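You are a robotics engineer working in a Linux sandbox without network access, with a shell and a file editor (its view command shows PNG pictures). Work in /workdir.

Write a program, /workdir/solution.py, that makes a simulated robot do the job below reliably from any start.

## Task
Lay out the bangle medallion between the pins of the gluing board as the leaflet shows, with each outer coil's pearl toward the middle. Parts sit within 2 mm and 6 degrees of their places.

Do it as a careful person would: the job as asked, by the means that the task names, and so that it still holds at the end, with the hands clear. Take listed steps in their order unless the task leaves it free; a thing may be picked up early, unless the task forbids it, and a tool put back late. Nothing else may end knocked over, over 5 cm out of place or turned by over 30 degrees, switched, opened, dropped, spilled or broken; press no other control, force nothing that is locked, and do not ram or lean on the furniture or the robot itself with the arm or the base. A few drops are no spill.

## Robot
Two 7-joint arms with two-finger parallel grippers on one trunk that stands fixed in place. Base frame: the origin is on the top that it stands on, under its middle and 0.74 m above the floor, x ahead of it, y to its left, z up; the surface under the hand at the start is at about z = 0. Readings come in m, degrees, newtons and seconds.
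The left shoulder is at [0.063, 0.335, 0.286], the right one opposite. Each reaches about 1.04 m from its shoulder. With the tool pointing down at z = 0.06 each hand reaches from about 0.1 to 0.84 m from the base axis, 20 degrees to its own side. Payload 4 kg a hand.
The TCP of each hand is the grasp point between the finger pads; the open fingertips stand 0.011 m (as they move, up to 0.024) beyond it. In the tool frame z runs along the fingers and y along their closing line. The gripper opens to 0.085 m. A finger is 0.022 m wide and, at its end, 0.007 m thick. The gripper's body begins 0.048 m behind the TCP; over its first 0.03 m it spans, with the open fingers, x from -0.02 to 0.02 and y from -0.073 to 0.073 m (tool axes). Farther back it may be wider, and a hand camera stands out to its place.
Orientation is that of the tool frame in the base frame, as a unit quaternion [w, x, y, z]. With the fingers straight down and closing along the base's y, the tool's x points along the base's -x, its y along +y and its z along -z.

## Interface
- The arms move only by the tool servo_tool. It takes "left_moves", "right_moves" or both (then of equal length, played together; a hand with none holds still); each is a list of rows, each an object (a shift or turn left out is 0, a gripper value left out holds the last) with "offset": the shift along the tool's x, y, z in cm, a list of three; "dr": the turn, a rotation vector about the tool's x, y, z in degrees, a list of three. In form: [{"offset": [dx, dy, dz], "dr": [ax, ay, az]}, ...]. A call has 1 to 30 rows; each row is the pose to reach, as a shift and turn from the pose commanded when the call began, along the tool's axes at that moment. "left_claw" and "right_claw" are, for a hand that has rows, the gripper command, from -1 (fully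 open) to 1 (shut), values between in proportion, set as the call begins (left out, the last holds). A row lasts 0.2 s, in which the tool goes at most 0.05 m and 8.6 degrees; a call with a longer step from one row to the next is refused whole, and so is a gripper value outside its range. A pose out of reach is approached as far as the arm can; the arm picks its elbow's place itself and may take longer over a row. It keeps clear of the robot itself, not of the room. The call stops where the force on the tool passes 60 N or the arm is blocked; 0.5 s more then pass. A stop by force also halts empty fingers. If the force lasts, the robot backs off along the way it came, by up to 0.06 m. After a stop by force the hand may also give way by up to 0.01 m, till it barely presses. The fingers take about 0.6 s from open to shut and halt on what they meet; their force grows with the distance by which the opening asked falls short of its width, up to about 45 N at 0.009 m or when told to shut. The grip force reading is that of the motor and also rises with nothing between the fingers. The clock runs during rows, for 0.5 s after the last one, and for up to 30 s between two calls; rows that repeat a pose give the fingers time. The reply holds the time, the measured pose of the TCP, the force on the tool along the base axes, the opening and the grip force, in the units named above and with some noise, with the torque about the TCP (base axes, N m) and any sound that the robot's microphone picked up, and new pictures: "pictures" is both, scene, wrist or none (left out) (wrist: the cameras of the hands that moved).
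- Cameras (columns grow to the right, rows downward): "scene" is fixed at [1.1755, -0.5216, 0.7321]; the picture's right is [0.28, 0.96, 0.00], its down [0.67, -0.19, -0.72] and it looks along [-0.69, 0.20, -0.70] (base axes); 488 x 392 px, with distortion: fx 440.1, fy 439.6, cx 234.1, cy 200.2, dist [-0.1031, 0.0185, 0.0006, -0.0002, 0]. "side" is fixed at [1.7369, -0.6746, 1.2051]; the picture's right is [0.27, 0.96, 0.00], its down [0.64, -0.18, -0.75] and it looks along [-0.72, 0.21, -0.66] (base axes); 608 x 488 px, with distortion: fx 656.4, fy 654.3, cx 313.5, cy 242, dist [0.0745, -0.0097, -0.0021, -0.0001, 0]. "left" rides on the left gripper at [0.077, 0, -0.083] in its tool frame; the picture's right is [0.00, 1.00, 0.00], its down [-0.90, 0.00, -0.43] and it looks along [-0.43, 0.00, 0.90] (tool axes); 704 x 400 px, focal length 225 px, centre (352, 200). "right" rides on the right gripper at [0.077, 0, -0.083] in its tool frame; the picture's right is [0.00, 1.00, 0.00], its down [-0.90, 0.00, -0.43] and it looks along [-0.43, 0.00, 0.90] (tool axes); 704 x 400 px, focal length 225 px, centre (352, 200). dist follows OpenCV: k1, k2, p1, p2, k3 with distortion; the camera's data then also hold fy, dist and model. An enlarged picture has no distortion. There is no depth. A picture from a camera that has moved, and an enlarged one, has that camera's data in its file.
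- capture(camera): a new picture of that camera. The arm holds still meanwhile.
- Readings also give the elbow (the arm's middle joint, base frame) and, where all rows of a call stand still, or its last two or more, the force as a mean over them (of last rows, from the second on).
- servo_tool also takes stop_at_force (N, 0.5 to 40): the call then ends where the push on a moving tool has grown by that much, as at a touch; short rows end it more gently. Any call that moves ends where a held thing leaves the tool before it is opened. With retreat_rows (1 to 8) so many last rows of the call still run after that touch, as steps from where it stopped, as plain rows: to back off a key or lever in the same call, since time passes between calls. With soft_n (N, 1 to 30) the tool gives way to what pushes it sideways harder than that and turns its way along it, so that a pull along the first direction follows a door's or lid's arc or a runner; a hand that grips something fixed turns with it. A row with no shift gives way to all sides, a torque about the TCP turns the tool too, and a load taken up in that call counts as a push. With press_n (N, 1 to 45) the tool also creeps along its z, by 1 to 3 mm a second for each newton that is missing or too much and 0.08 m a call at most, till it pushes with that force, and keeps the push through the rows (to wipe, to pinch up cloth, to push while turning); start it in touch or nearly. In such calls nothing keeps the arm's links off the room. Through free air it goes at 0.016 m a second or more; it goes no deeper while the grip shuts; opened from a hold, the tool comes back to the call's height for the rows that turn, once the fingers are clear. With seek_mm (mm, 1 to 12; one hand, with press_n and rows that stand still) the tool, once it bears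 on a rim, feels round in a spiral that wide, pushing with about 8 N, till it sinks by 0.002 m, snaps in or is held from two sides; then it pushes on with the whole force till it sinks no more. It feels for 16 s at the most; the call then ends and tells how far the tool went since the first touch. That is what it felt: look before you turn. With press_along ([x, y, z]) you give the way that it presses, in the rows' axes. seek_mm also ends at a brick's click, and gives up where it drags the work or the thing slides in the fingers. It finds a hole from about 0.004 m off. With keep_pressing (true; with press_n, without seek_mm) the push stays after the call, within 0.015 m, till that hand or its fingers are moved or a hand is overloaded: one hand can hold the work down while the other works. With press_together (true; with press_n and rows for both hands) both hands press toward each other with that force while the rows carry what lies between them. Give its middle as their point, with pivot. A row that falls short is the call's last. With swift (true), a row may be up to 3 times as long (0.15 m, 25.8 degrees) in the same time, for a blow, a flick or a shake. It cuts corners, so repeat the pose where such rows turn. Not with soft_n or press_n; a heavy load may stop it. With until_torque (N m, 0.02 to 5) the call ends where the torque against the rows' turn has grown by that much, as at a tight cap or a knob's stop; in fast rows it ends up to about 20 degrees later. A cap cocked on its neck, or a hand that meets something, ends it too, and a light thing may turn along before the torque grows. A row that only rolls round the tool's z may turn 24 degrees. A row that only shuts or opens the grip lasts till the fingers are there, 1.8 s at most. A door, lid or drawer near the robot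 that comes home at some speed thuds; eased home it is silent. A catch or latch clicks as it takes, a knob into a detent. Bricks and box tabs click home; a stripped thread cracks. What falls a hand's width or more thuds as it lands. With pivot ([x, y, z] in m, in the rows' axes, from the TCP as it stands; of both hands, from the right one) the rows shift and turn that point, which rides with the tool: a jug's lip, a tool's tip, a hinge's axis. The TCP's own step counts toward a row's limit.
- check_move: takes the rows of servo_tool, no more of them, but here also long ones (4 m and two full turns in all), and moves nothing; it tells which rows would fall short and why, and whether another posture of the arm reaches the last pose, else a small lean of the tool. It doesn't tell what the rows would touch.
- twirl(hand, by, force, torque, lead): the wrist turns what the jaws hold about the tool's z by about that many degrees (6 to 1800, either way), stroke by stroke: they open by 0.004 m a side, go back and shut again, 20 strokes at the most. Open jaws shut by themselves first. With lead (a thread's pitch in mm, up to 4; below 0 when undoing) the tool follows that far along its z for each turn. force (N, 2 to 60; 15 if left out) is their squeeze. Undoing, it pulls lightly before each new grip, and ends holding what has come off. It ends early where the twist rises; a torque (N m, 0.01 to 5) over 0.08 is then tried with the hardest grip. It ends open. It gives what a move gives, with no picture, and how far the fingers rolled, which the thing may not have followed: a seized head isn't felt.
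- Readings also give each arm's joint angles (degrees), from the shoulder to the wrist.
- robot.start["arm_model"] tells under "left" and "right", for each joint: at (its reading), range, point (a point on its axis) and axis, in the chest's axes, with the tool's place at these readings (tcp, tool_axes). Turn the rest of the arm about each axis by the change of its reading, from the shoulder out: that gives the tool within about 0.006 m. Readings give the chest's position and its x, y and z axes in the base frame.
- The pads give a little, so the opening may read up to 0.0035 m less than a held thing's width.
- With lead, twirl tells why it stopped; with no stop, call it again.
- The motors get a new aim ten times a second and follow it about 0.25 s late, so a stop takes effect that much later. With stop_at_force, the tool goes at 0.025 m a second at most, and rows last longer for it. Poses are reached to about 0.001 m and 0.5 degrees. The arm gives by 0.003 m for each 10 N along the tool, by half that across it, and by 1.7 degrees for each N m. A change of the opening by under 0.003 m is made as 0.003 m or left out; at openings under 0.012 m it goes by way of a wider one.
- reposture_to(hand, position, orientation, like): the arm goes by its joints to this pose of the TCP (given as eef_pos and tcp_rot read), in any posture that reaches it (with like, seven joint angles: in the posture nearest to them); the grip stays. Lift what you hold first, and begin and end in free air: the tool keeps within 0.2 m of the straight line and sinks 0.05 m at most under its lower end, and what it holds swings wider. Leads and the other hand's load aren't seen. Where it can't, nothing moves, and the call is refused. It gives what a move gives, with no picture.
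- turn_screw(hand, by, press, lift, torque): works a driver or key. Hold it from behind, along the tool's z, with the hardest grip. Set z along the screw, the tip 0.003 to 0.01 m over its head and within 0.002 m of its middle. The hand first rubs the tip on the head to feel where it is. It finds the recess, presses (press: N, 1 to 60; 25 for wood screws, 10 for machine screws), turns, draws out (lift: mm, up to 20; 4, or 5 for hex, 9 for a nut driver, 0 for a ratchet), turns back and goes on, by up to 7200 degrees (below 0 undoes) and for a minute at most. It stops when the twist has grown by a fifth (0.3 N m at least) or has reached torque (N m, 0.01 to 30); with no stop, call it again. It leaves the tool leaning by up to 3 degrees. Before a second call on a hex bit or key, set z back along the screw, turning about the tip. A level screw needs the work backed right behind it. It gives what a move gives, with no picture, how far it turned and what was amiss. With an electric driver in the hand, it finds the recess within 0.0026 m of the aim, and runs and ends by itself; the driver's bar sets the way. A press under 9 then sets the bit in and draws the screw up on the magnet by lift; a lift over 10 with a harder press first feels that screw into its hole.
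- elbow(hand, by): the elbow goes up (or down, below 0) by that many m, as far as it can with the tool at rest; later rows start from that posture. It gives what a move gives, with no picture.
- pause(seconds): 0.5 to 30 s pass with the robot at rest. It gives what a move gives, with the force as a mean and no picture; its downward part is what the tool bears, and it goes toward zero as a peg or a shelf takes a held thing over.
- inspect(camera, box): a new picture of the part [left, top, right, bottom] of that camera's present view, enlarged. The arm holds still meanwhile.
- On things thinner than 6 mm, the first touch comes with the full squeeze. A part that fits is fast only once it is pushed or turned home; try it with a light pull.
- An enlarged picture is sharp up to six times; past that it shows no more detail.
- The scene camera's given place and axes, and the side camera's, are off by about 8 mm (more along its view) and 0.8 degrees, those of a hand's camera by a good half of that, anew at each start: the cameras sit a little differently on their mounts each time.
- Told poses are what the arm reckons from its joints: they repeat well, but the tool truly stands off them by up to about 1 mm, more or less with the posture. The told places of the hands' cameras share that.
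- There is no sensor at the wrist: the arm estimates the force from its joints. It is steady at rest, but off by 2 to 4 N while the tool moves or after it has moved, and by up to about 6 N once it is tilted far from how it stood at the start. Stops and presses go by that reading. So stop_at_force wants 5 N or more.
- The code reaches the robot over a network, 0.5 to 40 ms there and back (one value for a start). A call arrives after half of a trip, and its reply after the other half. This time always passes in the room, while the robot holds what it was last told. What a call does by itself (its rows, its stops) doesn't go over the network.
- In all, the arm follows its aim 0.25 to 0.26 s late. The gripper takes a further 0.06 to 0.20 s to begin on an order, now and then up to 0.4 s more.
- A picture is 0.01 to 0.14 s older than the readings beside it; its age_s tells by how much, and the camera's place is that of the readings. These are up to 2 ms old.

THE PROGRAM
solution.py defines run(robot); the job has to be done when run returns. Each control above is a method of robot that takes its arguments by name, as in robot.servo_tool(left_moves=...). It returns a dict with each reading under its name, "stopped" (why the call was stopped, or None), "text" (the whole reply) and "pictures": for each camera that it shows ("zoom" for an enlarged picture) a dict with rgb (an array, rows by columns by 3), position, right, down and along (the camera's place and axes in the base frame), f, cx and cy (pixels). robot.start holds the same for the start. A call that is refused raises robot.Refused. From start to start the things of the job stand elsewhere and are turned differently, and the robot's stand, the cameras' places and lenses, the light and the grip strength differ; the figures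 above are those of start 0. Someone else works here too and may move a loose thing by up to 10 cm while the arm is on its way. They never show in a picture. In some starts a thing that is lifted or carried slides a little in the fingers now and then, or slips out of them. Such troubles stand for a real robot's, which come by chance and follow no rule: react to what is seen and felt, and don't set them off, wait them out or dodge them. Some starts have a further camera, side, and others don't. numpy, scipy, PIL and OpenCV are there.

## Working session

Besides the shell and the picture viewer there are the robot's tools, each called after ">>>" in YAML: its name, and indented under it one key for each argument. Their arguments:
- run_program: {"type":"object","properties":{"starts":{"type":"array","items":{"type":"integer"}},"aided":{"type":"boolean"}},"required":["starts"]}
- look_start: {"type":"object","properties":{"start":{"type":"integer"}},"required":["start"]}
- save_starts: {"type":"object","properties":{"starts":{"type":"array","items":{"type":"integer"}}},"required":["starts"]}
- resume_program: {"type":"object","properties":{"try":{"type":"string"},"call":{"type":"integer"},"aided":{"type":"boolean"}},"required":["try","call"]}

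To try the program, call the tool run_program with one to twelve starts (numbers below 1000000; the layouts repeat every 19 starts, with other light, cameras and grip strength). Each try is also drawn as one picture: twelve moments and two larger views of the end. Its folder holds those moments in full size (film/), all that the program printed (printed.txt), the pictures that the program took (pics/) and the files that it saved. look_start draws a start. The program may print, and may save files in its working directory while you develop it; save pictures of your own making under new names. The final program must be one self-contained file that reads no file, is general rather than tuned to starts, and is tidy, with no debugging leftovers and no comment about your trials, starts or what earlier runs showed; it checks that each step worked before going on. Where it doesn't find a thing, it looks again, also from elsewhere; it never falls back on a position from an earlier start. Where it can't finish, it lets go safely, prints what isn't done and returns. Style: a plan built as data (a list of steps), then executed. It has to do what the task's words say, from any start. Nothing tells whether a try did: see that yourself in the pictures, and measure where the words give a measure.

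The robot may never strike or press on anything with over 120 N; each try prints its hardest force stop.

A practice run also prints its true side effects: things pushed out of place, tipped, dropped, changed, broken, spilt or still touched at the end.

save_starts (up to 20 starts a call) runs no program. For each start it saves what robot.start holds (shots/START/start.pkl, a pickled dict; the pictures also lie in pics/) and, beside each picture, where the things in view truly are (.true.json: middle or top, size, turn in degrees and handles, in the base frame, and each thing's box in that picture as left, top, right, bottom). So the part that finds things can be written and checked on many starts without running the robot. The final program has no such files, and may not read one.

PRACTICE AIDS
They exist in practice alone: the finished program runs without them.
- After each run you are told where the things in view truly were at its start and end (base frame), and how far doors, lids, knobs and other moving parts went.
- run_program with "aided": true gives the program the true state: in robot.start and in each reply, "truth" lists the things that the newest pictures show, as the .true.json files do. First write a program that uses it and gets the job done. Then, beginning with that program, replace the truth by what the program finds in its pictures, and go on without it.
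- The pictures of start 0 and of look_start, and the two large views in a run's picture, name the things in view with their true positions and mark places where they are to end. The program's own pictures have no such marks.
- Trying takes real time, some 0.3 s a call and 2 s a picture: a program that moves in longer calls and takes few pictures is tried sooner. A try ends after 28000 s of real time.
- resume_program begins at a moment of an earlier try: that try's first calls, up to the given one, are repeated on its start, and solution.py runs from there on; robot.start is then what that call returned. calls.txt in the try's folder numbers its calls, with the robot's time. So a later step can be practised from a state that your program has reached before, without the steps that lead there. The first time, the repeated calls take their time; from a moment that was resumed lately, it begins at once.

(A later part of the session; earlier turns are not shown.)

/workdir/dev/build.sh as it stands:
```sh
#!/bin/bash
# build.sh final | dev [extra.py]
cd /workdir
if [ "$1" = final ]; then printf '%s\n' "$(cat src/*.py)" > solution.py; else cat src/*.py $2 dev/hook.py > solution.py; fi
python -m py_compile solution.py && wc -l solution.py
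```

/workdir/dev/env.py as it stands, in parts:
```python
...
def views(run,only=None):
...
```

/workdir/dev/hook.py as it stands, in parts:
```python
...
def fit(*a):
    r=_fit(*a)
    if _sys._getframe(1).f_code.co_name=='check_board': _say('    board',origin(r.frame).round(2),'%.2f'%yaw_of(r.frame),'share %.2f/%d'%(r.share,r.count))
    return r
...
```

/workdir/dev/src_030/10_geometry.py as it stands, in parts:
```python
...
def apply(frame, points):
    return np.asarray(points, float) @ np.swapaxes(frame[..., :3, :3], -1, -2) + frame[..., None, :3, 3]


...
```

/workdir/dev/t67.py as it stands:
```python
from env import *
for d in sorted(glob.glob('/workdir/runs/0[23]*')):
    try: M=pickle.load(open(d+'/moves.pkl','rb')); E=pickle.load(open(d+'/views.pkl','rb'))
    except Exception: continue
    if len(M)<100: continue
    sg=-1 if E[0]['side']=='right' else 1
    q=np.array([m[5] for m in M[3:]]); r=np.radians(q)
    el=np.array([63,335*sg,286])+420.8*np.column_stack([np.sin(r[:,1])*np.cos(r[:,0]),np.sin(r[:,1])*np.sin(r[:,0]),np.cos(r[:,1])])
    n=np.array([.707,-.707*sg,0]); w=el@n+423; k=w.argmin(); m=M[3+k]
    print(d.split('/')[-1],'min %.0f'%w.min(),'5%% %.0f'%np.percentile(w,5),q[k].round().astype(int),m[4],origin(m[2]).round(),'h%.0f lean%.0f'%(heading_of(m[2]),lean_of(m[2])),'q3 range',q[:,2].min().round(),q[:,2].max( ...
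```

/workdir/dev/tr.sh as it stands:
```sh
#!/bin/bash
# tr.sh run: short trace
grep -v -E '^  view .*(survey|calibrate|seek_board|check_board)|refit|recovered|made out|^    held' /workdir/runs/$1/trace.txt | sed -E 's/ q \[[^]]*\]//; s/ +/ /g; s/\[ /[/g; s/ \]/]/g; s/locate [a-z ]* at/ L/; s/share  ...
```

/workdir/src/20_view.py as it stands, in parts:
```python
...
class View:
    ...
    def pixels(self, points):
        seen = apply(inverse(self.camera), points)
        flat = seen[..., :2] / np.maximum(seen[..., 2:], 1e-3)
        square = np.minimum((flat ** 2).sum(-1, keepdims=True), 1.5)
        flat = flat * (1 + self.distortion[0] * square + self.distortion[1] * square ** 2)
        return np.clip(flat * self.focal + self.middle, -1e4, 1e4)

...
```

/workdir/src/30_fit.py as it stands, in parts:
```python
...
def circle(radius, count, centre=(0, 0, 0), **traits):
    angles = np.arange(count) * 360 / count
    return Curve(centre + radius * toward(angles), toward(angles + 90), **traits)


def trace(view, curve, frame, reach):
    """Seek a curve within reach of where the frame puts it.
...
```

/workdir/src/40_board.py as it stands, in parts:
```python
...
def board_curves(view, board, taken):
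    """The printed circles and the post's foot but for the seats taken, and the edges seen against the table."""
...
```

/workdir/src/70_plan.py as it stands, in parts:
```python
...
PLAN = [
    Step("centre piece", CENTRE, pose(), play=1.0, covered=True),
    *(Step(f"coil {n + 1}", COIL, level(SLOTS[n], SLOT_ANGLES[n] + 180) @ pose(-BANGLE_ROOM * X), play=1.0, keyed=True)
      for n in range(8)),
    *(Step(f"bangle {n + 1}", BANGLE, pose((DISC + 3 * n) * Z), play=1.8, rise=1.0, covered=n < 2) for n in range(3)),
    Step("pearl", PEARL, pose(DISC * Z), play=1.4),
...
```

```bash
cd /workdir; W=190 dev/tr.sh 033_start39 | head -70
```

```text
 view 0 down c2 t598 p[483.3 -383.9 100.4] h100 tw106 lean0 F [2 1.8 -0.4] op 85.3/0
  L [495 -450.5 18.7] yaw -135.4 lean 0.0 moved [-0.2 0.6 0] 0.0 0.97/70 T d[-1 -0.5] z-0 tilt 1
 board [494.83 -451.7 17.2] -135.40 0.81/92
 view 2 measure c4 t598 p[483.5 -383.9 100.5] h100 tw106 lean0 F [2 1.8 -0.4] op 85.3/0
  L [494.6 -450.7 18.7] yaw -135.4 lean 0.0 moved [-0.3 -0.2 0] 0.0 1.00/72 T d[-1.4 -0.7] z-0 tilt 1
 seated pearl True [-0.5 -0.8 0.3] lean 0.0 
 board [497.01 -452.26 18.23] -135.39 0.67/79
 lower True err [0.2 -0 0.4] F [-0.4 0.4 0.7]
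 elbow [284 -273 637] -> [266 -322 653] dt 1.4 tool moved [0.3 -0.1 0.2] None
 elbow [223 -495 637] -> [231 -453 650] dt 1.3 tool moved [0.4 0.1 -0.2] None
 view 4 down c21 t635 p[432.1 -428.8 101.6] h160 tw174 lean0 F [0.6 1.3 0] op 85.3/0
  L [496.9 -450.2 19.4] yaw -135.4 lean 0.0 moved [-0.1 2.1 0] 0.0 1.00/72 T d[-1.1 -1.2] z3 tilt 40
 board [495.77 -451.95 17.49] -135.27 0.73/93
 view 6 measure c23 t635 p[432.1 -428.9 101.7] h160 tw174 lean0 F [0.6 1.3 0] op 85.3/0
  L [496.8 -450.1 19.5] yaw -135.4 lean 0.0 moved [-0.1 0 0] 0.0 1.00/72 T d[-1.2 -1.1] z3 tilt 40
 seated pearl False [-2 -0.5 0.8] lean 0.0 
 board [496.29 -451.69 17.99] -135.20 0.68/81
 lower True err [-0 0.1 0.6] F [-0.5 1.2 3.6]
 elbow [223 -496 636] -> [232 -442 653] dt 1.4 tool moved [0.3 1 0] None
 view 8 down c38 t660 p[431.8 -427.7 101.5] h160 tw173 lean0 F [-0.5 1 -1] op 85.3/0
  L [495.5 -451.9 19.2] yaw -135.2 lean 0.0 moved [-0.8 -0.2 0] 0.0 1.00/72 T d[-0.5 -0.9] z1 tilt 10
 board [495.86 -451.67 17.62] -135.30 0.70/88
 view 10 measure c40 t660 p[431.8 -427.7 101.4] h160 tw173 lean0 F [-0.5 1 -1] op 85.3/0
  L [495.5 -451.9 19.2] yaw -135.2 lean 0.0 moved [-0 0 0] 0.0 1.00/72 T d[-0.5 -0.9] z1 tilt 10
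 seated pearl True [0.4 -0.1 0.4] lean 0.0 
 view 11 down c42 t662 p[431.6 -427.5 100.2] h160 tw174 lean0 F [-0.5 0.6 -0.3] op 85.3/0
  L [495.4 -451.8 18.8] yaw -135.3 lean 0.0 moved [-0.5 -0.1 0] 0.0 0.99/71 T d[-0.6 -0.8] z1 tilt 10
 board [495.85 -451.51 17.35] -135.29 0.71/89
 view 13 measure c44 t662 p[431.6 -427.5 100.3] h160 tw174 lean0 F [-0.5 0.6 -0.3] op 85.3/0
  L [495.4 -451.7 18.8] yaw -135.3 lean 0.0 moved [0 0.1 0] 0.0 1.00/72 T d[-0.6 -0.7] z1 tilt 10
 seated pearl True [0.4 -0.1 0.3] lean 0.0 
 board [496.73 -451.44 17.73] -135.39 0.69/82
 lower True err [0 0.1 0.7] F [-0.2 0.6 3]
 elbow [226 -495 636] -> [232 -454 649] dt 1.3 tool moved [-0.1 0.1 -0.1] None
 view 15 down c58 t686 p[432.7 -428.7 100.4] h160 tw174 lean0 F [1.4 0.9 -0.1] op 85.3/0
  L [499.1 -453.2 18.9] yaw -135.4 lean 0.0 moved [2.4 -1.8 0] 0.0 1.00/72 T d[-0.9 -1.2] z3 tilt 37
 board [496.01 -451.95 17.31] -135.30 0.70/87
 view 17 measure c60 t686 p[432.8 -428.8 100.4] h160 tw174 lean0 F [1.4 0.9 -0.1] op 85.3/0
  L [499.2 -453.3 19] yaw -135.4 lean 0.0 moved [0 -0.1 0] 0.0 1.00/72 T d[-0.8 -1.3] z3 tilt 37
 seated pearl False [-1.3 3.2 0.4] lean 0.0 
 board [497.02 -451.42 17.93] -135.36 0.66/77
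 lower True err [0.2 -0 0.7] F [-1.1 1.7 2.8]
 elbow [225 -492 638] -> [231 -451 651] dt 1.2 tool moved [0.2 0 0.1] None
 view 19 down c72 t708 p[432.2 -427.6 102.4] h160 tw173 lean0 F [0.6 1 -0.1] op 85.3/0
  L [495.5 -451.8 19.1] yaw -135.4 lean 0.0 moved [-1.5 -0.4 0] -0.0 1.00/72 T d[-0.5 -0.8] z1 tilt 16
 board [495.74 -451.83 17.61] -135.29 0.71/89
 view 21 measure c74 t708 p[432.2 -427.6 102.4] h160 tw173 lean0 F [0.6 1 -0.1] op 85.3/0
  L [495.5 -451.8 19.2] yaw -135.4 lean 0.0 moved [0 0 0] 0.0 1.00/72 T d[-0.5 -0.8] z1 tilt 16
 seated pearl True [0.2 -0.2 0.3] lean 0.0 
 view 22 down c76 t709 p[431.1 -428 100.7] h160 tw174 lean0 F [1.3 1 0.3] op 85.3/0
  L [495.6 -451.9 18.8] yaw -135.3 lean 0.0 moved [-0.1 -0 0] 0.0 1.00/72 T d[-0.4 -0.9] z1 tilt 16
 board [495.77 -451.86 17.36] -135.27 0.68/86
 view 24 measure c78 t709 p[431.2 -428.1 101] h160 tw174 lean0 F [1.3 1 0.3] op 85.3/0
  L [495.5 -451.9 18.8] yaw -135.3 lean 0.0 moved [-0.1 -0 0] 0.0 1.00/72 T d[-0.5 -0.9] z1 tilt 16
 seated pearl True [0.2 -0.2 0.3] lean 0.0 
 board [496.55 -451.33 17.53] -135.37 0.68/81
 lower True err [0.4 -0.1 0.6] F [-0.8 1.8 4.5]
 elbow [225 -492 637] -> [233 -444 652] dt 1.3 tool moved [0 -0.1 0] None
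 view 26 down c100 t738 p[431.5 -427.2 100.3] h160 tw174 lean0 F [0.9 1.6 -0.6] op 85.3/0
  L [496.8 -447.4 18.7] yaw -135.4 lean 0.0 moved [0.3 3.9 0] 0.0 1.00/72 T d[-1.2 -0.4] z3 tilt 45
 board [495.95 -451.44 17.19] -135.30 0.69/86
 view 28 measure c102 t738 p[431.7 -427.3 100.2] h160 tw174 lean0 F [0.9 1.6 -0.6] op 85.3/0
  L [496.9 -447.3 18.8] yaw -135.4 lean 0.0 moved [0.1 0.1 0] 0.0 1.00/72 T d[-1.1 -0.3] z3 tilt 45
 seated pearl False [-3.6 -2.3 0.4] lean 0.0 
 board [496.35 -451.2 17.63] -135.34 0.70/83
 lower True err [0.2 -0 0.7] F [-0.3 1.8 2.2]
 elbow [223 -494 637] -> [230 -453 650] dt 1.3 tool moved [0.1 0.2 0] None
 view 30 down c118 t763 p[432.3 -427.6 100.4] h160 tw174 lean0 F [0.9 1.1 -0.2] op 85.3/0
  L [495.7 -451.2 18.8] yaw -135.3 lean 0.0 moved [-0.6 0 0] 0.0 1.00/72 T d[-0.3 -1.2] z1 tilt 12
 board [496.19 -451.78 17.4] -135.29 0.72/89
```

```bash
cd /workdir; dev/build.sh dev
```

```text
1617 solution.py
```

>>> run_program:
  starts: [52,47,0,61,2,63,62,65]
  aided: true

```text
start 52: the program ran to its end; ended at 617 s after 599 calls; force stops 0; side effects: none; picture: runs/034_start52/film.png
truly, at the start (base frame, m): pink centre piece middle [0.478, -0.255, 0.006], turned -59.0 degrees; pearl coil middle [0.705, -0.439, 0.005], turned -35.0 degrees; pearl coil middle [0.685, -0.622, 0.005], turned -158.0 degrees; pearl coil middle [0.618, -0.527, 0.005], turned -145.0 degrees; pearl coil middle [0.705, -0.516, 0.005], turned -29.0 degrees; pearl coil middle [0.565, -0.551, 0.005], turned 79.0 degrees; pearl coil middle [0.637, -0.586, 0.005], turned -84.0 degrees; pearl coil middle [0.488, -0.649, 0.005], turned 121.0 degrees; pearl coil middle [0.418, -0.624, 0.005], turned 21.0 degrees; thin bangle middle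 [0.342, -0.233, 0.018], turned 139.0 degrees; thin bangle middle [0.277, -0.307, 0.018], turned 139.0 degrees; thin bangle middle [0.213, -0.38, 0.018], turned 139.0 degrees; loose pearl middle [0.445, -0.339, 0.017], turned 135.0 degrees; hanging ring middle [0.369, -0.362, 0.004], turned 43.0 degrees; tight pompom middle [0.325, -0.53, 0.017], turned 144.0 degrees; medallion leaflet middle [0.272, -0.701, 0.133], turned 134.0 degrees
truly, at the end (base frame, m): pink centre piece middle [0.496, -0.451, 0.024], turned -84.0 degrees; pearl coil middle [0.545, -0.45, 0.023], turned 1.0 degrees; pearl coil middle [0.447, -0.451, 0.023], turned -180.0 degrees; pearl coil middle [0.495, -0.5, 0.023], turned -91.0 degrees; pearl coil middle [0.531, -0.416, 0.023], turned 43.0 degrees; pearl coil middle [0.461, -0.486, 0.023], turned -137.0 degrees; pearl coil middle [0.531, -0.486, 0.023], turned -45.0 degrees; pearl coil middle [0.462, -0.416, 0.023], turned 135.0 degrees; pearl coil middle [0.496, -0.402, 0.023], turned 89.0 degrees; thin bangle middle [0.495, -0.451, 0.024], turned 103.0 degrees; thin bangle middle [0.496, -0.451, 0.021], turned 102.0 degrees; thin bangle middle [0.497, -0.451, 0.027], turned 128.0 degrees; loose pearl middle [0.497, -0.451, 0.024], turned 120.0 degrees; hanging ring middle [0.434, -0.515, 0.022], turned 21.0 degrees; tight pompom middle [0.556, -0.391, 0.035], turned 174.0 degrees; gluing board middle [0.496, -0.451, 0.016], turned 135.0 degrees
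centre piece: it is no longer where it was.
coil 6: the arm stopped short (stopped in row 5 (right hand): the held thing left the tool; the commanded pose is now the measured one).
bangle 1: it doesn't lie on its seat yet.
bangle 2: it doesn't lie on its seat yet.
pompom: it doesn't lie on its seat yet.
The medallion is laid out.
real 421 s, 211 pictures

start 47: the program ran to its end; ended at 562 s after 533 calls; force stops 0; side effects: none; picture: runs/034_start47/film.png
truly, at the start (base frame, m): pink centre piece middle [0.471, -0.237, 0.006], turned 37.0 degrees; pearl coil middle [0.711, -0.434, 0.005], turned -64.0 degrees; pearl coil middle [0.686, -0.504, 0.005], turned 141.0 degrees; pearl coil middle [0.619, -0.512, 0.005], turned -134.0 degrees; pearl coil middle [0.653, -0.556, 0.005], turned -34.0 degrees; pearl coil middle [0.565, -0.556, 0.005], turned 80.0 degrees; pearl coil middle [0.623, -0.604, 0.005], turned -85.0 degrees; pearl coil middle [0.488, -0.629, 0.005], turned 146.0 degrees; pearl coil middle [0.589, -0.697, 0.005], turned 4.0 degrees; thin bangle middle [0.391, -0.175, 0.018], turned 136.0 degrees; thin bangle middle [0.323, -0.246, 0.018], turned 136.0 degrees; thin bangle middle [0.255, -0.316, 0.018], turned 136.0 degrees; loose pearl middle [0.39, -0.29, 0.017], turned 123.0 degrees; hanging ring middle [0.179, -0.383, 0.004], turned -114.0 degrees; tight pompom middle [0.364, -0.393, 0.017], turned 126.0 degrees; medallion leaflet middle [0.278, -0.674, 0.133], turned 128.0 degrees
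truly, at the end (base frame, m): pink centre piece middle [0.497, -0.451, 0.024], turned 7.0 degrees; pearl coil middle [0.546, -0.45, 0.023], turned -2.0 degrees; pearl coil middle [0.462, -0.415, 0.023], turned 135.0 degrees; pearl coil middle [0.496, -0.5, 0.023], turned -90.0 degrees; pearl coil middle [0.531, -0.485, 0.024], turned -44.0 degrees; pearl coil middle [0.462, -0.486, 0.023], turned -136.0 degrees; pearl coil middle [0.531, -0.416, 0.023], turned 47.0 degrees; pearl coil middle [0.497, -0.401, 0.023], turned 89.0 degrees; pearl coil middle [0.447, -0.451, 0.023], turned 179.0 degrees; thin bangle middle [0.497, -0.451, 0.027], turned 99.0 degrees; thin bangle middle [0.496, -0.45, 0.021], turned 104.0 degrees; thin bangle middle [0.497, -0.451, 0.024], turned 114.0 degrees; loose pearl middle [0.498, -0.451, 0.024], turned 101.0 degrees; hanging ring middle [0.434, -0.514, 0.022], turned -107.0 degrees; tight pompom middle [0.557, -0.39, 0.035], turned 134.0 degrees; gluing board middle [0.497, -0.451, 0.016], turned 135.0 degrees
coil 4: the fingers closed on nothing.
bangle 1: it doesn't lie on its seat yet.
The medallion is laid out.
real 389 s, 192 pictures

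start 0: the program ran to its end; ended at 626 s after 620 calls; force stops 0; side effects: none; picture: runs/034_start0/film.png
truly, at the start (base frame, m): pink centre piece middle [0.549, -0.249, 0.006], turned -138.0 degrees; pearl coil middle [0.688, -0.446, 0.005], turned -61.0 degrees; pearl coil middle [0.734, -0.522, 0.005], turned 164.0 degrees; pearl coil middle [0.627, -0.505, 0.005], turned -112.0 degrees; pearl coil middle [0.675, -0.569, 0.005], turned -42.0 degrees; pearl coil middle [0.57, -0.546, 0.005], turned 76.0 degrees; pearl coil middle [0.6, -0.595, 0.005], turned -76.0 degrees; pearl coil middle [0.532, -0.61, 0.005], turned 139.0 degrees; pearl coil middle [0.667, -0.643, 0.005], turned 58.0 degrees; thin bangle middle [0.416, -0.162, 0.018], turned 138.0 degrees; thin bangle middle [0.35, -0.234, 0.018], turned 138.0 degrees; thin bangle middle [0.284, -0.306, 0.018], turned 138.0 degrees; loose pearl middle [0.464, -0.319, 0.017], turned 162.0 degrees; hanging ring middle [0.372, -0.367, 0.004], turned 129.0 degrees; tight pompom middle [0.156, -0.417, 0.017], turned -93.0 degrees; medallion leaflet middle [0.32, -0.633, 0.133], turned 134.0 degrees
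truly, at the end (base frame, m): pink centre piece middle [0.496, -0.453, 0.024], turned -161.0 degrees; pearl coil middle [0.545, -0.452, 0.023], turned 4.0 degrees; pearl coil middle [0.462, -0.418, 0.023], turned 133.0 degrees; pearl coil middle [0.531, -0.488, 0.023], turned -44.0 degrees; pearl coil middle [0.497, -0.404, 0.023], turned 90.0 degrees; pearl coil middle [0.462, -0.488, 0.023], turned -139.0 degrees; pearl coil middle [0.53, -0.418, 0.023], turned 49.0 degrees; pearl coil middle [0.496, -0.502, 0.023], turned -90.0 degrees; pearl coil middle [0.447, -0.453, 0.023], turned 180.0 degrees; thin bangle middle [0.496, -0.452, 0.027], turned 100.0 degrees; thin bangle middle [0.496, -0.453, 0.024], turned 98.0 degrees; thin bangle middle [0.495, -0.453, 0.021], turned 107.0 degrees; loose pearl middle [0.497, -0.453, 0.024], turned 147.0 degrees; hanging ring middle [0.433, -0.516, 0.022], turned 103.0 degrees; tight pompom middle [0.557, -0.392, 0.035], turned -44.0 degrees; gluing board middle [0.496, -0.453, 0.016], turned 135.0 degrees
coil 2: it doesn't lie on its seat yet.
coil 2: it doesn't lie on its seat yet.
coil 4: it doesn't lie on its seat yet.
coil 5: it doesn't lie on its seat yet.
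bangle 2: it doesn't lie on its seat yet.
bangle 2: it doesn't lie on its seat yet.
The medallion is laid out.
real 414 s, 214 pictures

start 61: the program ran to its end; ended at 575 s after 557 calls; force stops 0; side effects: none; picture: runs/034_start61/film.png
truly, at the start (base frame, m): pink centre piece middle [0.493, -0.253, 0.006], turned -163.0 degrees; pearl coil middle [0.659, -0.469, 0.005], turned -72.0 degrees; pearl coil middle [0.737, -0.492, 0.005], turned 161.0 degrees; pearl coil middle [0.629, -0.515, 0.005], turned -152.0 degrees; pearl coil middle [0.694, -0.565, 0.005], turned -23.0 degrees; pearl coil middle [0.548, -0.567, 0.005], turned 67.0 degrees; pearl coil middle [0.607, -0.606, 0.005], turned -108.0 degrees; pearl coil middle [0.492, -0.629, 0.005], turned 36.0 degrees; pearl coil middle [0.642, -0.668, 0.005], turned 57.0 degrees; thin bangle middle [0.389, -0.163, 0.018], turned 135.0 degrees; thin bangle middle [0.32, -0.232, 0.018], turned 135.0 degrees; thin bangle middle [0.251, -0.302, 0.018], turned 135.0 degrees; loose pearl middle [0.403, -0.307, 0.017], turned 128.0 degrees; hanging ring middle [0.346, -0.383, 0.004], turned -23.0 degrees; tight pompom middle [0.251, -0.431, 0.017], turned 74.0 degrees; gluing board middle [0.496, -0.451, 0.016], turned 135.0 degrees
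truly, at the end (base frame, m): pink centre piece middle [0.497, -0.451, 0.024], turned 174.0 degrees; pearl coil middle [0.545, -0.451, 0.023], turned 1.0 degrees; pearl coil middle [0.462, -0.417, 0.023], turned 135.0 degrees; pearl coil middle [0.531, -0.485, 0.023], turned -44.0 degrees; pearl coil middle [0.497, -0.403, 0.024], turned 89.0 degrees; pearl coil middle [0.462, -0.486, 0.023], turned -135.0 degrees; pearl coil middle [0.531, -0.417, 0.023], turned 45.0 degrees; pearl coil middle [0.497, -0.5, 0.023], turned -87.0 degrees; pearl coil middle [0.447, -0.452, 0.023], turned 180.0 degrees; thin bangle middle [0.496, -0.451, 0.027], turned 90.0 degrees; thin bangle middle [0.496, -0.452, 0.021], turned 98.0 degrees; thin bangle middle [0.496, -0.452, 0.024], turned 120.0 degrees; loose pearl middle [0.497, -0.452, 0.024], turned 113.0 degrees; hanging ring middle [0.433, -0.515, 0.022], turned -39.0 degrees; tight pompom middle [0.557, -0.392, 0.035], turned 88.0 degrees; gluing board middle [0.496, -0.451, 0.016], turned 135.0 degrees
coil 4: the board isn't where it was.
coil 4: the board isn't where it was.
hanging ring: the board isn't where it was.
The medallion is laid out.
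real 399 s, 202 pictures

start 2: the program ran to its end; ended at 510 s after 498 calls; force stops 0; side effects: none; picture: runs/034_start2/film.png
truly, at the start (base frame, m): pink centre piece middle [0.563, -0.248, 0.006], turned -111.0 degrees; pearl coil middle [0.675, -0.386, 0.005], turned -74.0 degrees; pearl coil middle [0.7, -0.515, 0.005], turned 136.0 degrees; pearl coil middle [0.656, -0.462, 0.005], turned -155.0 degrees; pearl coil middle [0.687, -0.573, 0.005], turned -49.0 degrees; pearl coil middle [0.589, -0.551, 0.005], turned 69.0 degrees; pearl coil middle [0.637, -0.639, 0.005], turned -81.0 degrees; pearl coil middle [0.488, -0.639, 0.005], turned 132.0 degrees; pearl coil middle [0.53, -0.664, 0.005], turned 39.0 degrees; thin bangle middle [0.37, -0.241, 0.018], turned 133.0 degrees; thin bangle middle [0.299, -0.308, 0.018], turned 133.0 degrees; thin bangle middle [0.227, -0.375, 0.018], turned 133.0 degrees; loose pearl middle [0.475, -0.284, 0.017], turned 138.0 degrees; hanging ring middle [0.401, -0.363, 0.004], turned 168.0 degrees; tight pompom middle [0.314, -0.538, 0.017], turned 159.0 degrees; medallion leaflet middle [0.229, -0.661, 0.133], turned 137.0 degrees
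truly, at the end (base frame, m): pink centre piece middle [0.496, -0.451, 0.024], turned -134.0 degrees; pearl coil middle [0.546, -0.451, 0.023], turned 2.0 degrees; pearl coil middle [0.531, -0.416, 0.023], turned 44.0 degrees; pearl coil middle [0.531, -0.486, 0.023], turned -46.0 degrees; pearl coil middle [0.497, -0.401, 0.023], turned 92.0 degrees; pearl coil middle [0.462, -0.485, 0.023], turned -136.0 degrees; pearl coil middle [0.447, -0.451, 0.023], turned -179.0 degrees; pearl coil middle [0.496, -0.5, 0.023], turned -91.0 degrees; pearl coil middle [0.462, -0.416, 0.023], turned 135.0 degrees; thin bangle middle [0.497, -0.45, 0.024], turned 102.0 degrees; thin bangle middle [0.498, -0.451, 0.021], turned 102.0 degrees; thin bangle middle [0.497, -0.451, 0.027], turned 118.0 degrees; loose pearl middle [0.497, -0.452, 0.024], turned 115.0 degrees; hanging ring middle [0.434, -0.514, 0.022], turned 137.0 degrees; tight pompom middle [0.557, -0.39, 0.035], turned -170.0 degrees; gluing board middle [0.497, -0.451, 0.016], turned 135.0 degrees
coil 6: it doesn't lie on its seat yet.
The medallion is laid out.
real 345 s, 171 pictures

start 63: the program ran to its end; ended at 566 s after 557 calls; force stops 0; side effects: none; picture: runs/034_start63/film.png
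truly, at the start (base frame, m): pink centre piece middle [0.438, -0.384, 0.006], turned 126.0 degrees; pearl coil middle [0.708, -0.509, 0.005], turned -61.0 degrees; pearl coil middle [0.798, -0.505, 0.005], turned -178.0 degrees; pearl coil middle [0.66, -0.56, 0.005], turned -130.0 degrees; pearl coil middle [0.723, -0.575, 0.005], turned -53.0 degrees; pearl coil middle [0.607, -0.605, 0.005], turned 103.0 degrees; pearl coil middle [0.652, -0.655, 0.005], turned -117.0 degrees; pearl coil middle [0.449, -0.65, 0.005], turned 157.0 degrees; pearl coil middle [0.667, -0.713, 0.005], turned 32.0 degrees; thin bangle middle [0.404, -0.232, 0.018], turned 141.0 degrees; thin bangle middle [0.342, -0.308, 0.018], turned 141.0 degrees; thin bangle middle [0.28, -0.384, 0.018], turned 141.0 degrees; loose pearl middle [0.64, -0.359, 0.017], turned 114.0 degrees; hanging ring middle [0.309, -0.479, 0.004], turned -16.0 degrees; tight pompom middle [0.517, -0.689, 0.017], turned 109.0 degrees; medallion leaflet middle [0.247, -0.657, 0.133], turned 139.0 degrees
truly, at the end (base frame, m): pink centre piece middle [0.532, -0.487, 0.024], turned 118.0 degrees; pearl coil middle [0.581, -0.486, 0.023], turned 2.0 degrees; pearl coil middle [0.497, -0.452, 0.023], turned 134.0 degrees; pearl coil middle [0.566, -0.521, 0.023], turned -45.0 degrees; pearl coil middle [0.566, -0.452, 0.023], turned 46.0 degrees; pearl coil middle [0.531, -0.535, 0.023], turned -90.0 degrees; pearl coil middle [0.532, -0.437, 0.023], turned 90.0 degrees; pearl coil middle [0.497, -0.521, 0.023], turned -136.0 degrees; pearl coil middle [0.483, -0.486, 0.023], turned -180.0 degrees; thin bangle middle [0.532, -0.487, 0.027], turned 103.0 degrees; thin bangle middle [0.531, -0.486, 0.021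], turned 118.0 degrees; thin bangle middle [0.532, -0.486, 0.024], turned 147.0 degrees; loose pearl middle [0.532, -0.487, 0.024], turned 99.0 degrees; hanging ring middle [0.469, -0.55, 0.022], turned -16.0 degrees; tight pompom middle [0.593, -0.426, 0.035], turned 137.0 degrees; gluing board middle [0.532, -0.486, 0.016], turned 135.0 degrees
coil 1: it is no longer where it was.
bangle 2: it doesn't lie on its seat yet.
The medallion is laid out.
real 382 s, 192 pictures

start 62: the program ran to its end; ended at 624 s after 644 calls; force stops 0; side effects: none; picture: runs/034_start62/film.png
truly, at the start (base frame, m): pink centre piece middle [0.302, 0.409, 0.006], turned -66.0 degrees; pearl coil middle [0.509, 0.624, 0.005], turned 48.0 degrees; pearl coil middle [0.589, 0.66, 0.005], turned -70.0 degrees; pearl coil middle [0.537, 0.574, 0.005], turned -34.0 degrees; pearl coil middle [0.622, 0.613, 0.005], turned 44.0 degrees; pearl coil middle [0.605, 0.519, 0.005], turned 162.0 degrees; pearl coil middle [0.744, 0.447, 0.005], turned -34.0 degrees; pearl coil middle [0.663, 0.323, 0.005], turned -156.0 degrees; pearl coil middle [0.709, 0.505, 0.005], turned 130.0 degrees; thin bangle middle [0.287, 0.283, 0.018], turned -132.0 degrees; thin bangle middle [0.359, 0.217, 0.018], turned -132.0 degrees; thin bangle middle [0.431, 0.151, 0.018], turned -132.0 degrees; loose pearl middle [0.432, 0.317, 0.017], turned -129.0 degrees; hanging ring middle [0.439, 0.595, 0.004], turned -53.0 degrees; tight pompom middle [0.537, 0.211, 0.017], turned -80.0 degrees; gluing board middle [0.522, 0.426, 0.016], turned -135.0 degrees
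truly, at the end (base frame, m): pink centre piece middle [0.522, 0.425, 0.024], turned -63.0 degrees; pearl coil middle [0.522, 0.475, 0.023], turned 89.0 degrees; pearl coil middle [0.522, 0.376, 0.023], turned -90.0 degrees; pearl coil middle [0.557, 0.46, 0.023], turned 45.0 degrees; pearl coil middle [0.487, 0.46, 0.023], turned 136.0 degrees; pearl coil middle [0.571, 0.426, 0.023], turned 1.0 degrees; pearl coil middle [0.487, 0.391, 0.023], turned -136.0 degrees; pearl coil middle [0.557, 0.391, 0.023], turned -44.0 degrees; pearl coil middle [0.473, 0.425, 0.023], turned 179.0 degrees; thin bangle middle [0.523, 0.424, 0.024], turned -102.0 degrees; thin bangle middle [0.521, 0.424, 0.021], turned -100.0 degrees; thin bangle middle [0.523, 0.425, 0.027], turned -95.0 degrees; loose pearl middle [0.522, 0.426, 0.024], turned -114.0 degrees; hanging ring middle [0.585, 0.363, 0.022], turned -60.0 degrees; tight pompom middle [0.461, 0.487, 0.035], turned -43.0 degrees; gluing board middle [0.522, 0.426, 0.016], turned -135.0 degrees
bangle 1: it doesn't lie on its seat yet.
bangle 3: it doesn't lie on its seat yet.
The medallion is laid out.
real 446 s, 244 pictures

start 65: the program ran to its end; ended at 619 s after 598 calls; force stops 0; side effects: none; picture: runs/034_start65/film.png
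truly, at the start (base frame, m): pink centre piece middle [0.268, 0.479, 0.006], turned -44.0 degrees; pearl coil middle [0.509, 0.628, 0.005], turned 32.0 degrees; pearl coil middle [0.631, 0.688, 0.005], turned -110.0 degrees; pearl coil middle [0.544, 0.562, 0.005], turned -41.0 degrees; pearl coil middle [0.58, 0.602, 0.005], turned 79.0 degrees; pearl coil middle [0.591, 0.526, 0.005], turned 164.0 degrees; pearl coil middle [0.674, 0.616, 0.005], turned 13.0 degrees; pearl coil middle [0.692, 0.46, 0.005], turned -135.0 degrees; pearl coil middle [0.662, 0.532, 0.005], turned 133.0 degrees; thin bangle middle [0.257, 0.343, 0.018], turned -137.0 degrees; thin bangle middle [0.324, 0.271, 0.018], turned -137.0 degrees; thin bangle middle [0.391, 0.2, 0.018], turned -137.0 degrees; loose pearl middle [0.415, 0.348, 0.017], turned -127.0 degrees; hanging ring middle [0.377, 0.608, 0.004], turned 164.0 degrees; tight pompom middle [0.46, 0.278, 0.017], turned 56.0 degrees; bangle rest middle [0.324, 0.271, 0.008], turned -137.0 degrees
truly, at the end (base frame, m): pink centre piece middle [0.486, 0.461, 0.024], turned -58.0 degrees; pearl coil middle [0.486, 0.51, 0.023], turned 91.0 degrees; pearl coil middle [0.486, 0.412, 0.023], turned -91.0 degrees; pearl coil middle [0.535, 0.46, 0.023], turned -1.0 degrees; pearl coil middle [0.521, 0.496, 0.023], turned 44.0 degrees; pearl coil middle [0.521, 0.426, 0.023], turned -47.0 degrees; pearl coil middle [0.452, 0.426, 0.023], turned -134.0 degrees; pearl coil middle [0.438, 0.461, 0.023], turned 179.0 degrees; pearl coil middle [0.452, 0.495, 0.024], turned 137.0 degrees; thin bangle middle [0.487, 0.461, 0.024], turned -107.0 degrees; thin bangle middle [0.487, 0.46, 0.021], turned -138.0 degrees; thin bangle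 middle [0.487, 0.461, 0.027], turned -100.0 degrees; loose pearl middle [0.488, 0.461, 0.024], turned -113.0 degrees; hanging ring middle [0.55, 0.398, 0.022], turned 134.0 degrees; tight pompom middle [0.426, 0.522, 0.035], turned 94.0 degrees; gluing board middle [0.487, 0.461, 0.016], turned -135.0 degrees
coil 2: the fingers closed on nothing.
coil 2: it doesn't lie on its seat yet.
bangle 1: it doesn't lie on its seat yet.
The medallion is laid out.
real 417 s, 200 pictures
```

```bash
cd /workdir/dev; python t67.py | grep ^034; for s in 52 47 0 61 2 63 62 65; do echo -n "$s: $(grep -c '  elbow' ../runs/034_start$s/trace.txt)  "; done; echo; grep -B4 -A3 '!!.*board' ../runs/034_start61/trace.txt | cut -c1-200 | tr -s ' '; grep -E 'seated coil' ../runs/034_start0/trace.txt | tr -s ' '
```

```text
034_start0 min 204 5% 263 [ -2  -5   9 132  -1  57 -27] sweep [ 256. -361.  209.] h-218 lean4 q3 range -43.0 39.0
034_start2 min 174 5% 233 [-61  29 -29 126  27  31  27] pick [ 314. -536.   80.] h-165 lean0 q3 range -38.0 44.0
034_start47 min 213 5% 276 [-53  18 -36  87  10  79  91] sweep [ 429. -513.  317.] h-105 lean0 q3 range -43.0 40.0
034_start52 min 216 5% 259 [-48  41 -39 107  35  45  41] sweep [ 458. -492.   77.] h-129 lean0 q3 range -43.0 37.0
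034_start61 min 216 5% 269 [-52  17 -34  87  10  78  92] sweep [ 428. -512.  317.] h-105 lean0 q3 range -39.0 42.0
034_start62 min 263 5% 347 [ 37  32  14 112 -11  37 -76] sweep [427. 144.  83.] h-120 lean0 q3 range -31.0 44.0
034_start63 min 208 5% 252 [-49  44 -45  89  35  61  67] sweep [ 520. -526.  132.] h-108 lean0 q3 range -45.0 45.0
034_start65 min 223 5% 353 [  47   26   33  135  -10   27 -103] sweep [323. 275.  74.] h-85 lean10 q3 range -43.0 45.0
52: 13  47: 6  0: 13  61: 10  2: 11  63: 8  62: 9  65: 7  
 seated coil 1 True [ 0.1 -0.6 0.5] lean 0.0 yaw -1.5
 seated coil 2 False [ 0.1 -1.1 0.7] lean 0.0 yaw 1.8
 seated coil 2 False [-0.3 -1. 0.2] lean 0.0 yaw 0.7
 seated coil 2 False [ 0.3 -0.5 0.3] lean 0.0 yaw 9.0
 seated coil 2 False [ 0.6 -0.5 0.1] lean 0.0 yaw 8.1
 seated coil 2 True [0.3 0.1 0.7] lean 0.0 yaw 1.2
 seated coil 3 True [-0.5 0.2 0.5] lean 0.0 yaw 1.2
 seated coil 4 False [-0.4 -0.4 0.4] lean 0.0 yaw 3.7
 seated coil 4 True [ 0.2 -0.4 0.2] lean 0.0 yaw 2.4
 seated coil 5 False [-0.1 -0.1 0.5] lean 0.0 yaw 3.5
 seated coil 5 True [ 0.3 -0.1 0.4] lean 0.0 yaw 3.0
 seated coil 6 True [-0.4 -0. 0.3] lean 0.0 yaw 1.7
 seated coil 7 True [0.4 0.3 0.7] lean 0.0 yaw -0.5
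 seated coil 8 True [-0.2 -0.2 0. ] lean 0.0 yaw -0.0
 seated coil 1 True [ 0.1 -1.1 0.5] lean 0.0 yaw -3.3
 seated coil 2 True [-0.7 0.4 0.4] lean 0.0 yaw -0.5
 seated coil 3 True [-0.1 0.5 0.1] lean 0.0 yaw 0.2
 seated coil 4 True [-0.1 -0.8 0.2] lean 0.0 yaw 3.3
 seated coil 5 True [ 0.3 -0.2 0.2] lean 0.0 yaw 3.3
 seated coil 6 True [-0.2 0.9 0.6] lean 0.0 yaw 0.0
 seated coil 7 True [0.3 0. 0.4] lean 0.0 yaw -1.2
 seated coil 8 True [-0.6 0.2 0.8] lean 0.0 yaw 0.3
```

```bash
cd /workdir; grep -n -E 'share 0\.[0-2]' runs/034_start61/trace.txt | head; echo; for d in runs/034_start* runs/030_start*; do echo -n "$(basename $d): "; grep '    board' $d/trace.txt | sed -E 's/.*share ([0-9.]+)\/([0-9]+)/\1\/\2/' | sort | head -5 | tr '\n' ' '; echo; done; grep -n -B3 -A6 -E 'board .*share 0\.[0-2]' runs/034_start61/trace.txt | cut -c1-170 | tr -s ' ' | head -50
```

```text
169:    board [ 496.7  -451.62   18.36] -134.80 share 0.29/93
431:    board [ 496.13 -451.82   17.53] -134.94 share 0.29/43

034_start0: 0.43/169 0.43/184 0.44/119 0.44/137 0.47/161 
034_start2: 0.51/149 0.52/183 0.54/173 0.54/204 0.55/133 
034_start47: 0.43/134 0.45/175 0.47/196 0.49/161 0.51/115 
034_start52: 0.43/134 0.48/163 0.50/196 0.53/171 0.53/223 
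034_start61: 0.29/43 0.29/93 0.30/107 0.33/112 0.34/130 
034_start62: 0.42/134 0.48/162 0.48/191 0.50/209 0.53/279 
034_start63: 0.39/125 0.45/152 0.47/193 0.49/271 0.51/228 
034_start65: 0.44/147 0.45/163 0.48/199 0.54/231 0.56/314 
030_start39: 0.30/124 0.34/106 0.35/153 0.36/118 0.42/134 
030_start40: 0.43/117 0.47/143 0.48/182 0.49/172 0.55/307 
030_start42: 0.36/133 0.39/169 0.40/127 0.41/111 0.44/149 
030_start44: 0.38/119 0.42/145 0.44/149 0.44/154 0.44/169 
030_start45: 0.37/147 0.39/104 0.39/157 0.40/172 0.41/122 
030_start47: 0.44/172 0.47/122 0.48/200 0.51/161 0.52/172 
030_start49: 0.45/138 0.46/173 0.48/157 0.52/217 0.54/155 
030_start50: 0.41/169 0.42/139 0.46/166 0.50/120 0.51/217 
030_start51: 0.38/157 0.41/129 0.41/179 0.44/149 0.51/137 
030_start52: 0.44/140 0.45/123 0.47/160 0.50/153 0.50/193 
030_start53: 0.35/112 0.38/151 0.42/180 0.44/62 0.45/151 
030_start54: 0.45/140 0.46/201 0.48/163 0.48/193 0.52/127 
166- locate coil at [ 546.6 -451.1 18.7] yaw -176.3 lean 0.1 moved [0.2 0.1 0.3] 3.5 share 0.87/108 TRUTH d[ 1.6 -0.1] z1 dyaw 2.7 tilt 2
167- held [-8.6 0.2 27.7]
168- view 57 check_board c172 t188 p[ 553. -451.5 73.7] h-176 tw198 lean5 wr488 q [-24 41 -14 97 12 39 8] F [ 1. -0.3 0.2] op 33.9/0
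169: board [ 496.7 -451.62 18.36] -134.80 share 0.29/93
170- recovered
171- view 58 look_down_at c176 t191 p[ 427.8 -451. 100.8] h180 tw197 lean0 wr401 q [-28 28 -13 115 11 38 8] F [ 1.8 -1.8 0.5] op 85.3/0
172- refit [ 496.32 -450.84 17.77] -134.85 share 0.64/221
173- view 59 survey c179 t195 p[ 428.4 -511.6 317.4] h-105 tw281 lean0 wr530 q [-52 17 -34 87 10 78 92] F [ 2.6 -1.1 -0.1] op 85.3/0
174- view 60 survey c180 t195 p[ 428. -511.6 317.3] h-105 tw281 lean0 wr530 q [-52 17 -34 87 10 78 92] F [ 2.6 -1.1 -0.1] op 85.3/0
175- view 61 survey c182 t197 p[ 525. -537.8 316.5] h-105 tw279 lean0 wr609 q [-41 31 -32 67 16 86 87] F [ 2.2 -0.9 0.3] op 85.3/0
--
428- locate hanging ring at [ 432.9 -514.1 18. ] yaw -15.3 lean 1.4 moved [-0. 0.7 -0. ] 0.0 share 0.76/136 TRUTH d[-0.1 0.9] z0
429- held [-0.7 0.2 23.4]
430- view 149 check_board c452 t491 p[ 433.2 -514.7 73.6] h79 tw105 lean0 wr423 q [-19 33 10 111 -9 36 -65] F [ 1.2 -0.1 -0.2] op 51.9/0
431: board [ 496.13 -451.82 17.53] -134.94 share 0.29/43
432- recovered
433- view 150 look_down_at c456 t495 p[ 483.4 -383.6 100.2] h100 tw107 lean0 wr442 q [ -3 31 6 107 -5 42 -68] F [ 0.9 -0.8 0.9] op 84.7/0
434- refit [ 497.47 -451.44 17.28] -134.51 share 0.58/102
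435- view 151 look_down_at c458 t496 p[ 432.9 -446.7 99.3] h90 tw107 lean0 wr405 q [-11 28 9 114 -8 38 -65] F [0.4 0.4 1. ] op 84.7/0
436- locate hanging ring at [ 433.3 -514.6 18.5] yaw -135.0 lean 0.0 moved [0. 0.1 0.6] 0.0 share 0.79/142 TRUTH d[0.3 0.4] z1
437- locate hanging ring at [ 433.3 -514.6 18.4] yaw 0.1 lean 0.0 moved [0. 0.1 0.4] 0.1 share 0.78/140 TRUTH d[0.3 0.4] z0
```

```bash
cd /workdir/dev; cat > t69.py <<'E'
from env import *
run=sys.argv[1]; idx=[int(a) for a in sys.argv[2:]]
V=views(run,lambda n,e:n in idx); ims=[]
order=[s.name for s in PLAN]
for n in idx:
    v=V[n]; e=v.e; k=order.index(e['step']) if e['step'] in order else 15
    taken=[s.seat for s in PLAN[:k+1]]
    curves=board_curves(v,e['board'],taken); f=fit([v],curves,e['board'],(1.5,.7,.15,.7),(2.5,1.5,1,.7)); im=v.rgb.copy()
    print(n,e['cast'],'%.2f'%f.share,f.count)
    for c in curves:
        t,seen=trace(v,c,f.frame,0.7); P=apply(f.frame,c.points)
        miss=np.abs((t[:,3:6]*apply(f.frame,t[:,:3])).sum(1)-t[:,6]); good=t[miss<.315,:3]
        for u in v.pixels(P): cv2.circle(im,tuple(int(x) for x in u),1,(255,0,0),-1)
        for u in v.pixels(apply(f.frame,t[:,:3])): cv2.circle(im,tuple(int(x) for x in u),1,(0,0,255),-1)
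        for u in v.pixels(apply(f.frame,good)): cv2.circle(im,tuple(int(x) for x in u),1,(0,200,0),-1)
        if seen: print('   ',c.side,seen,len(t),len(good),end=';')
    print(); ims.append(im)
while len(ims)%2: ims.append(0*ims[0])
cv2.imwrite('a.png',np.vstack([np.hstack(ims[i:i+2]) for i in range(0,len(ims),2)])[...,::-1])
E
grep -B1 -E 'board .*share 0\.(2|3[0-5])' ../runs/034_start61/trace.txt | grep view | cut -c1-40; python t69.py 034_start61 57 149
```

```text
  view 45 check_board c139 t162 p[ 552.2
  view 48 check_board c147 t168 p[ 552.8
  view 54 check_board c163 t181 p[ 552.1
  view 57 check_board c172 t188 p[ 553. 
  view 149 check_board c452 t491 p[ 433.
57 [ 0.01  0.02 -0.03] 0.29 93
    0 45 9 9;    0 43 37 37;    0 32 12 12;    0 32 7 7;    0 32 7 7;    0 32 13 13;    1 24 10 4;    1 14 0 0;    1 25 3 3;    1 42 4 1;
149 [ 0.01  0.02 -0.03] 0.29 43
    0 37 0 0;    1 57 48 42;    1 9 0 0;    1 43 3 1;
```

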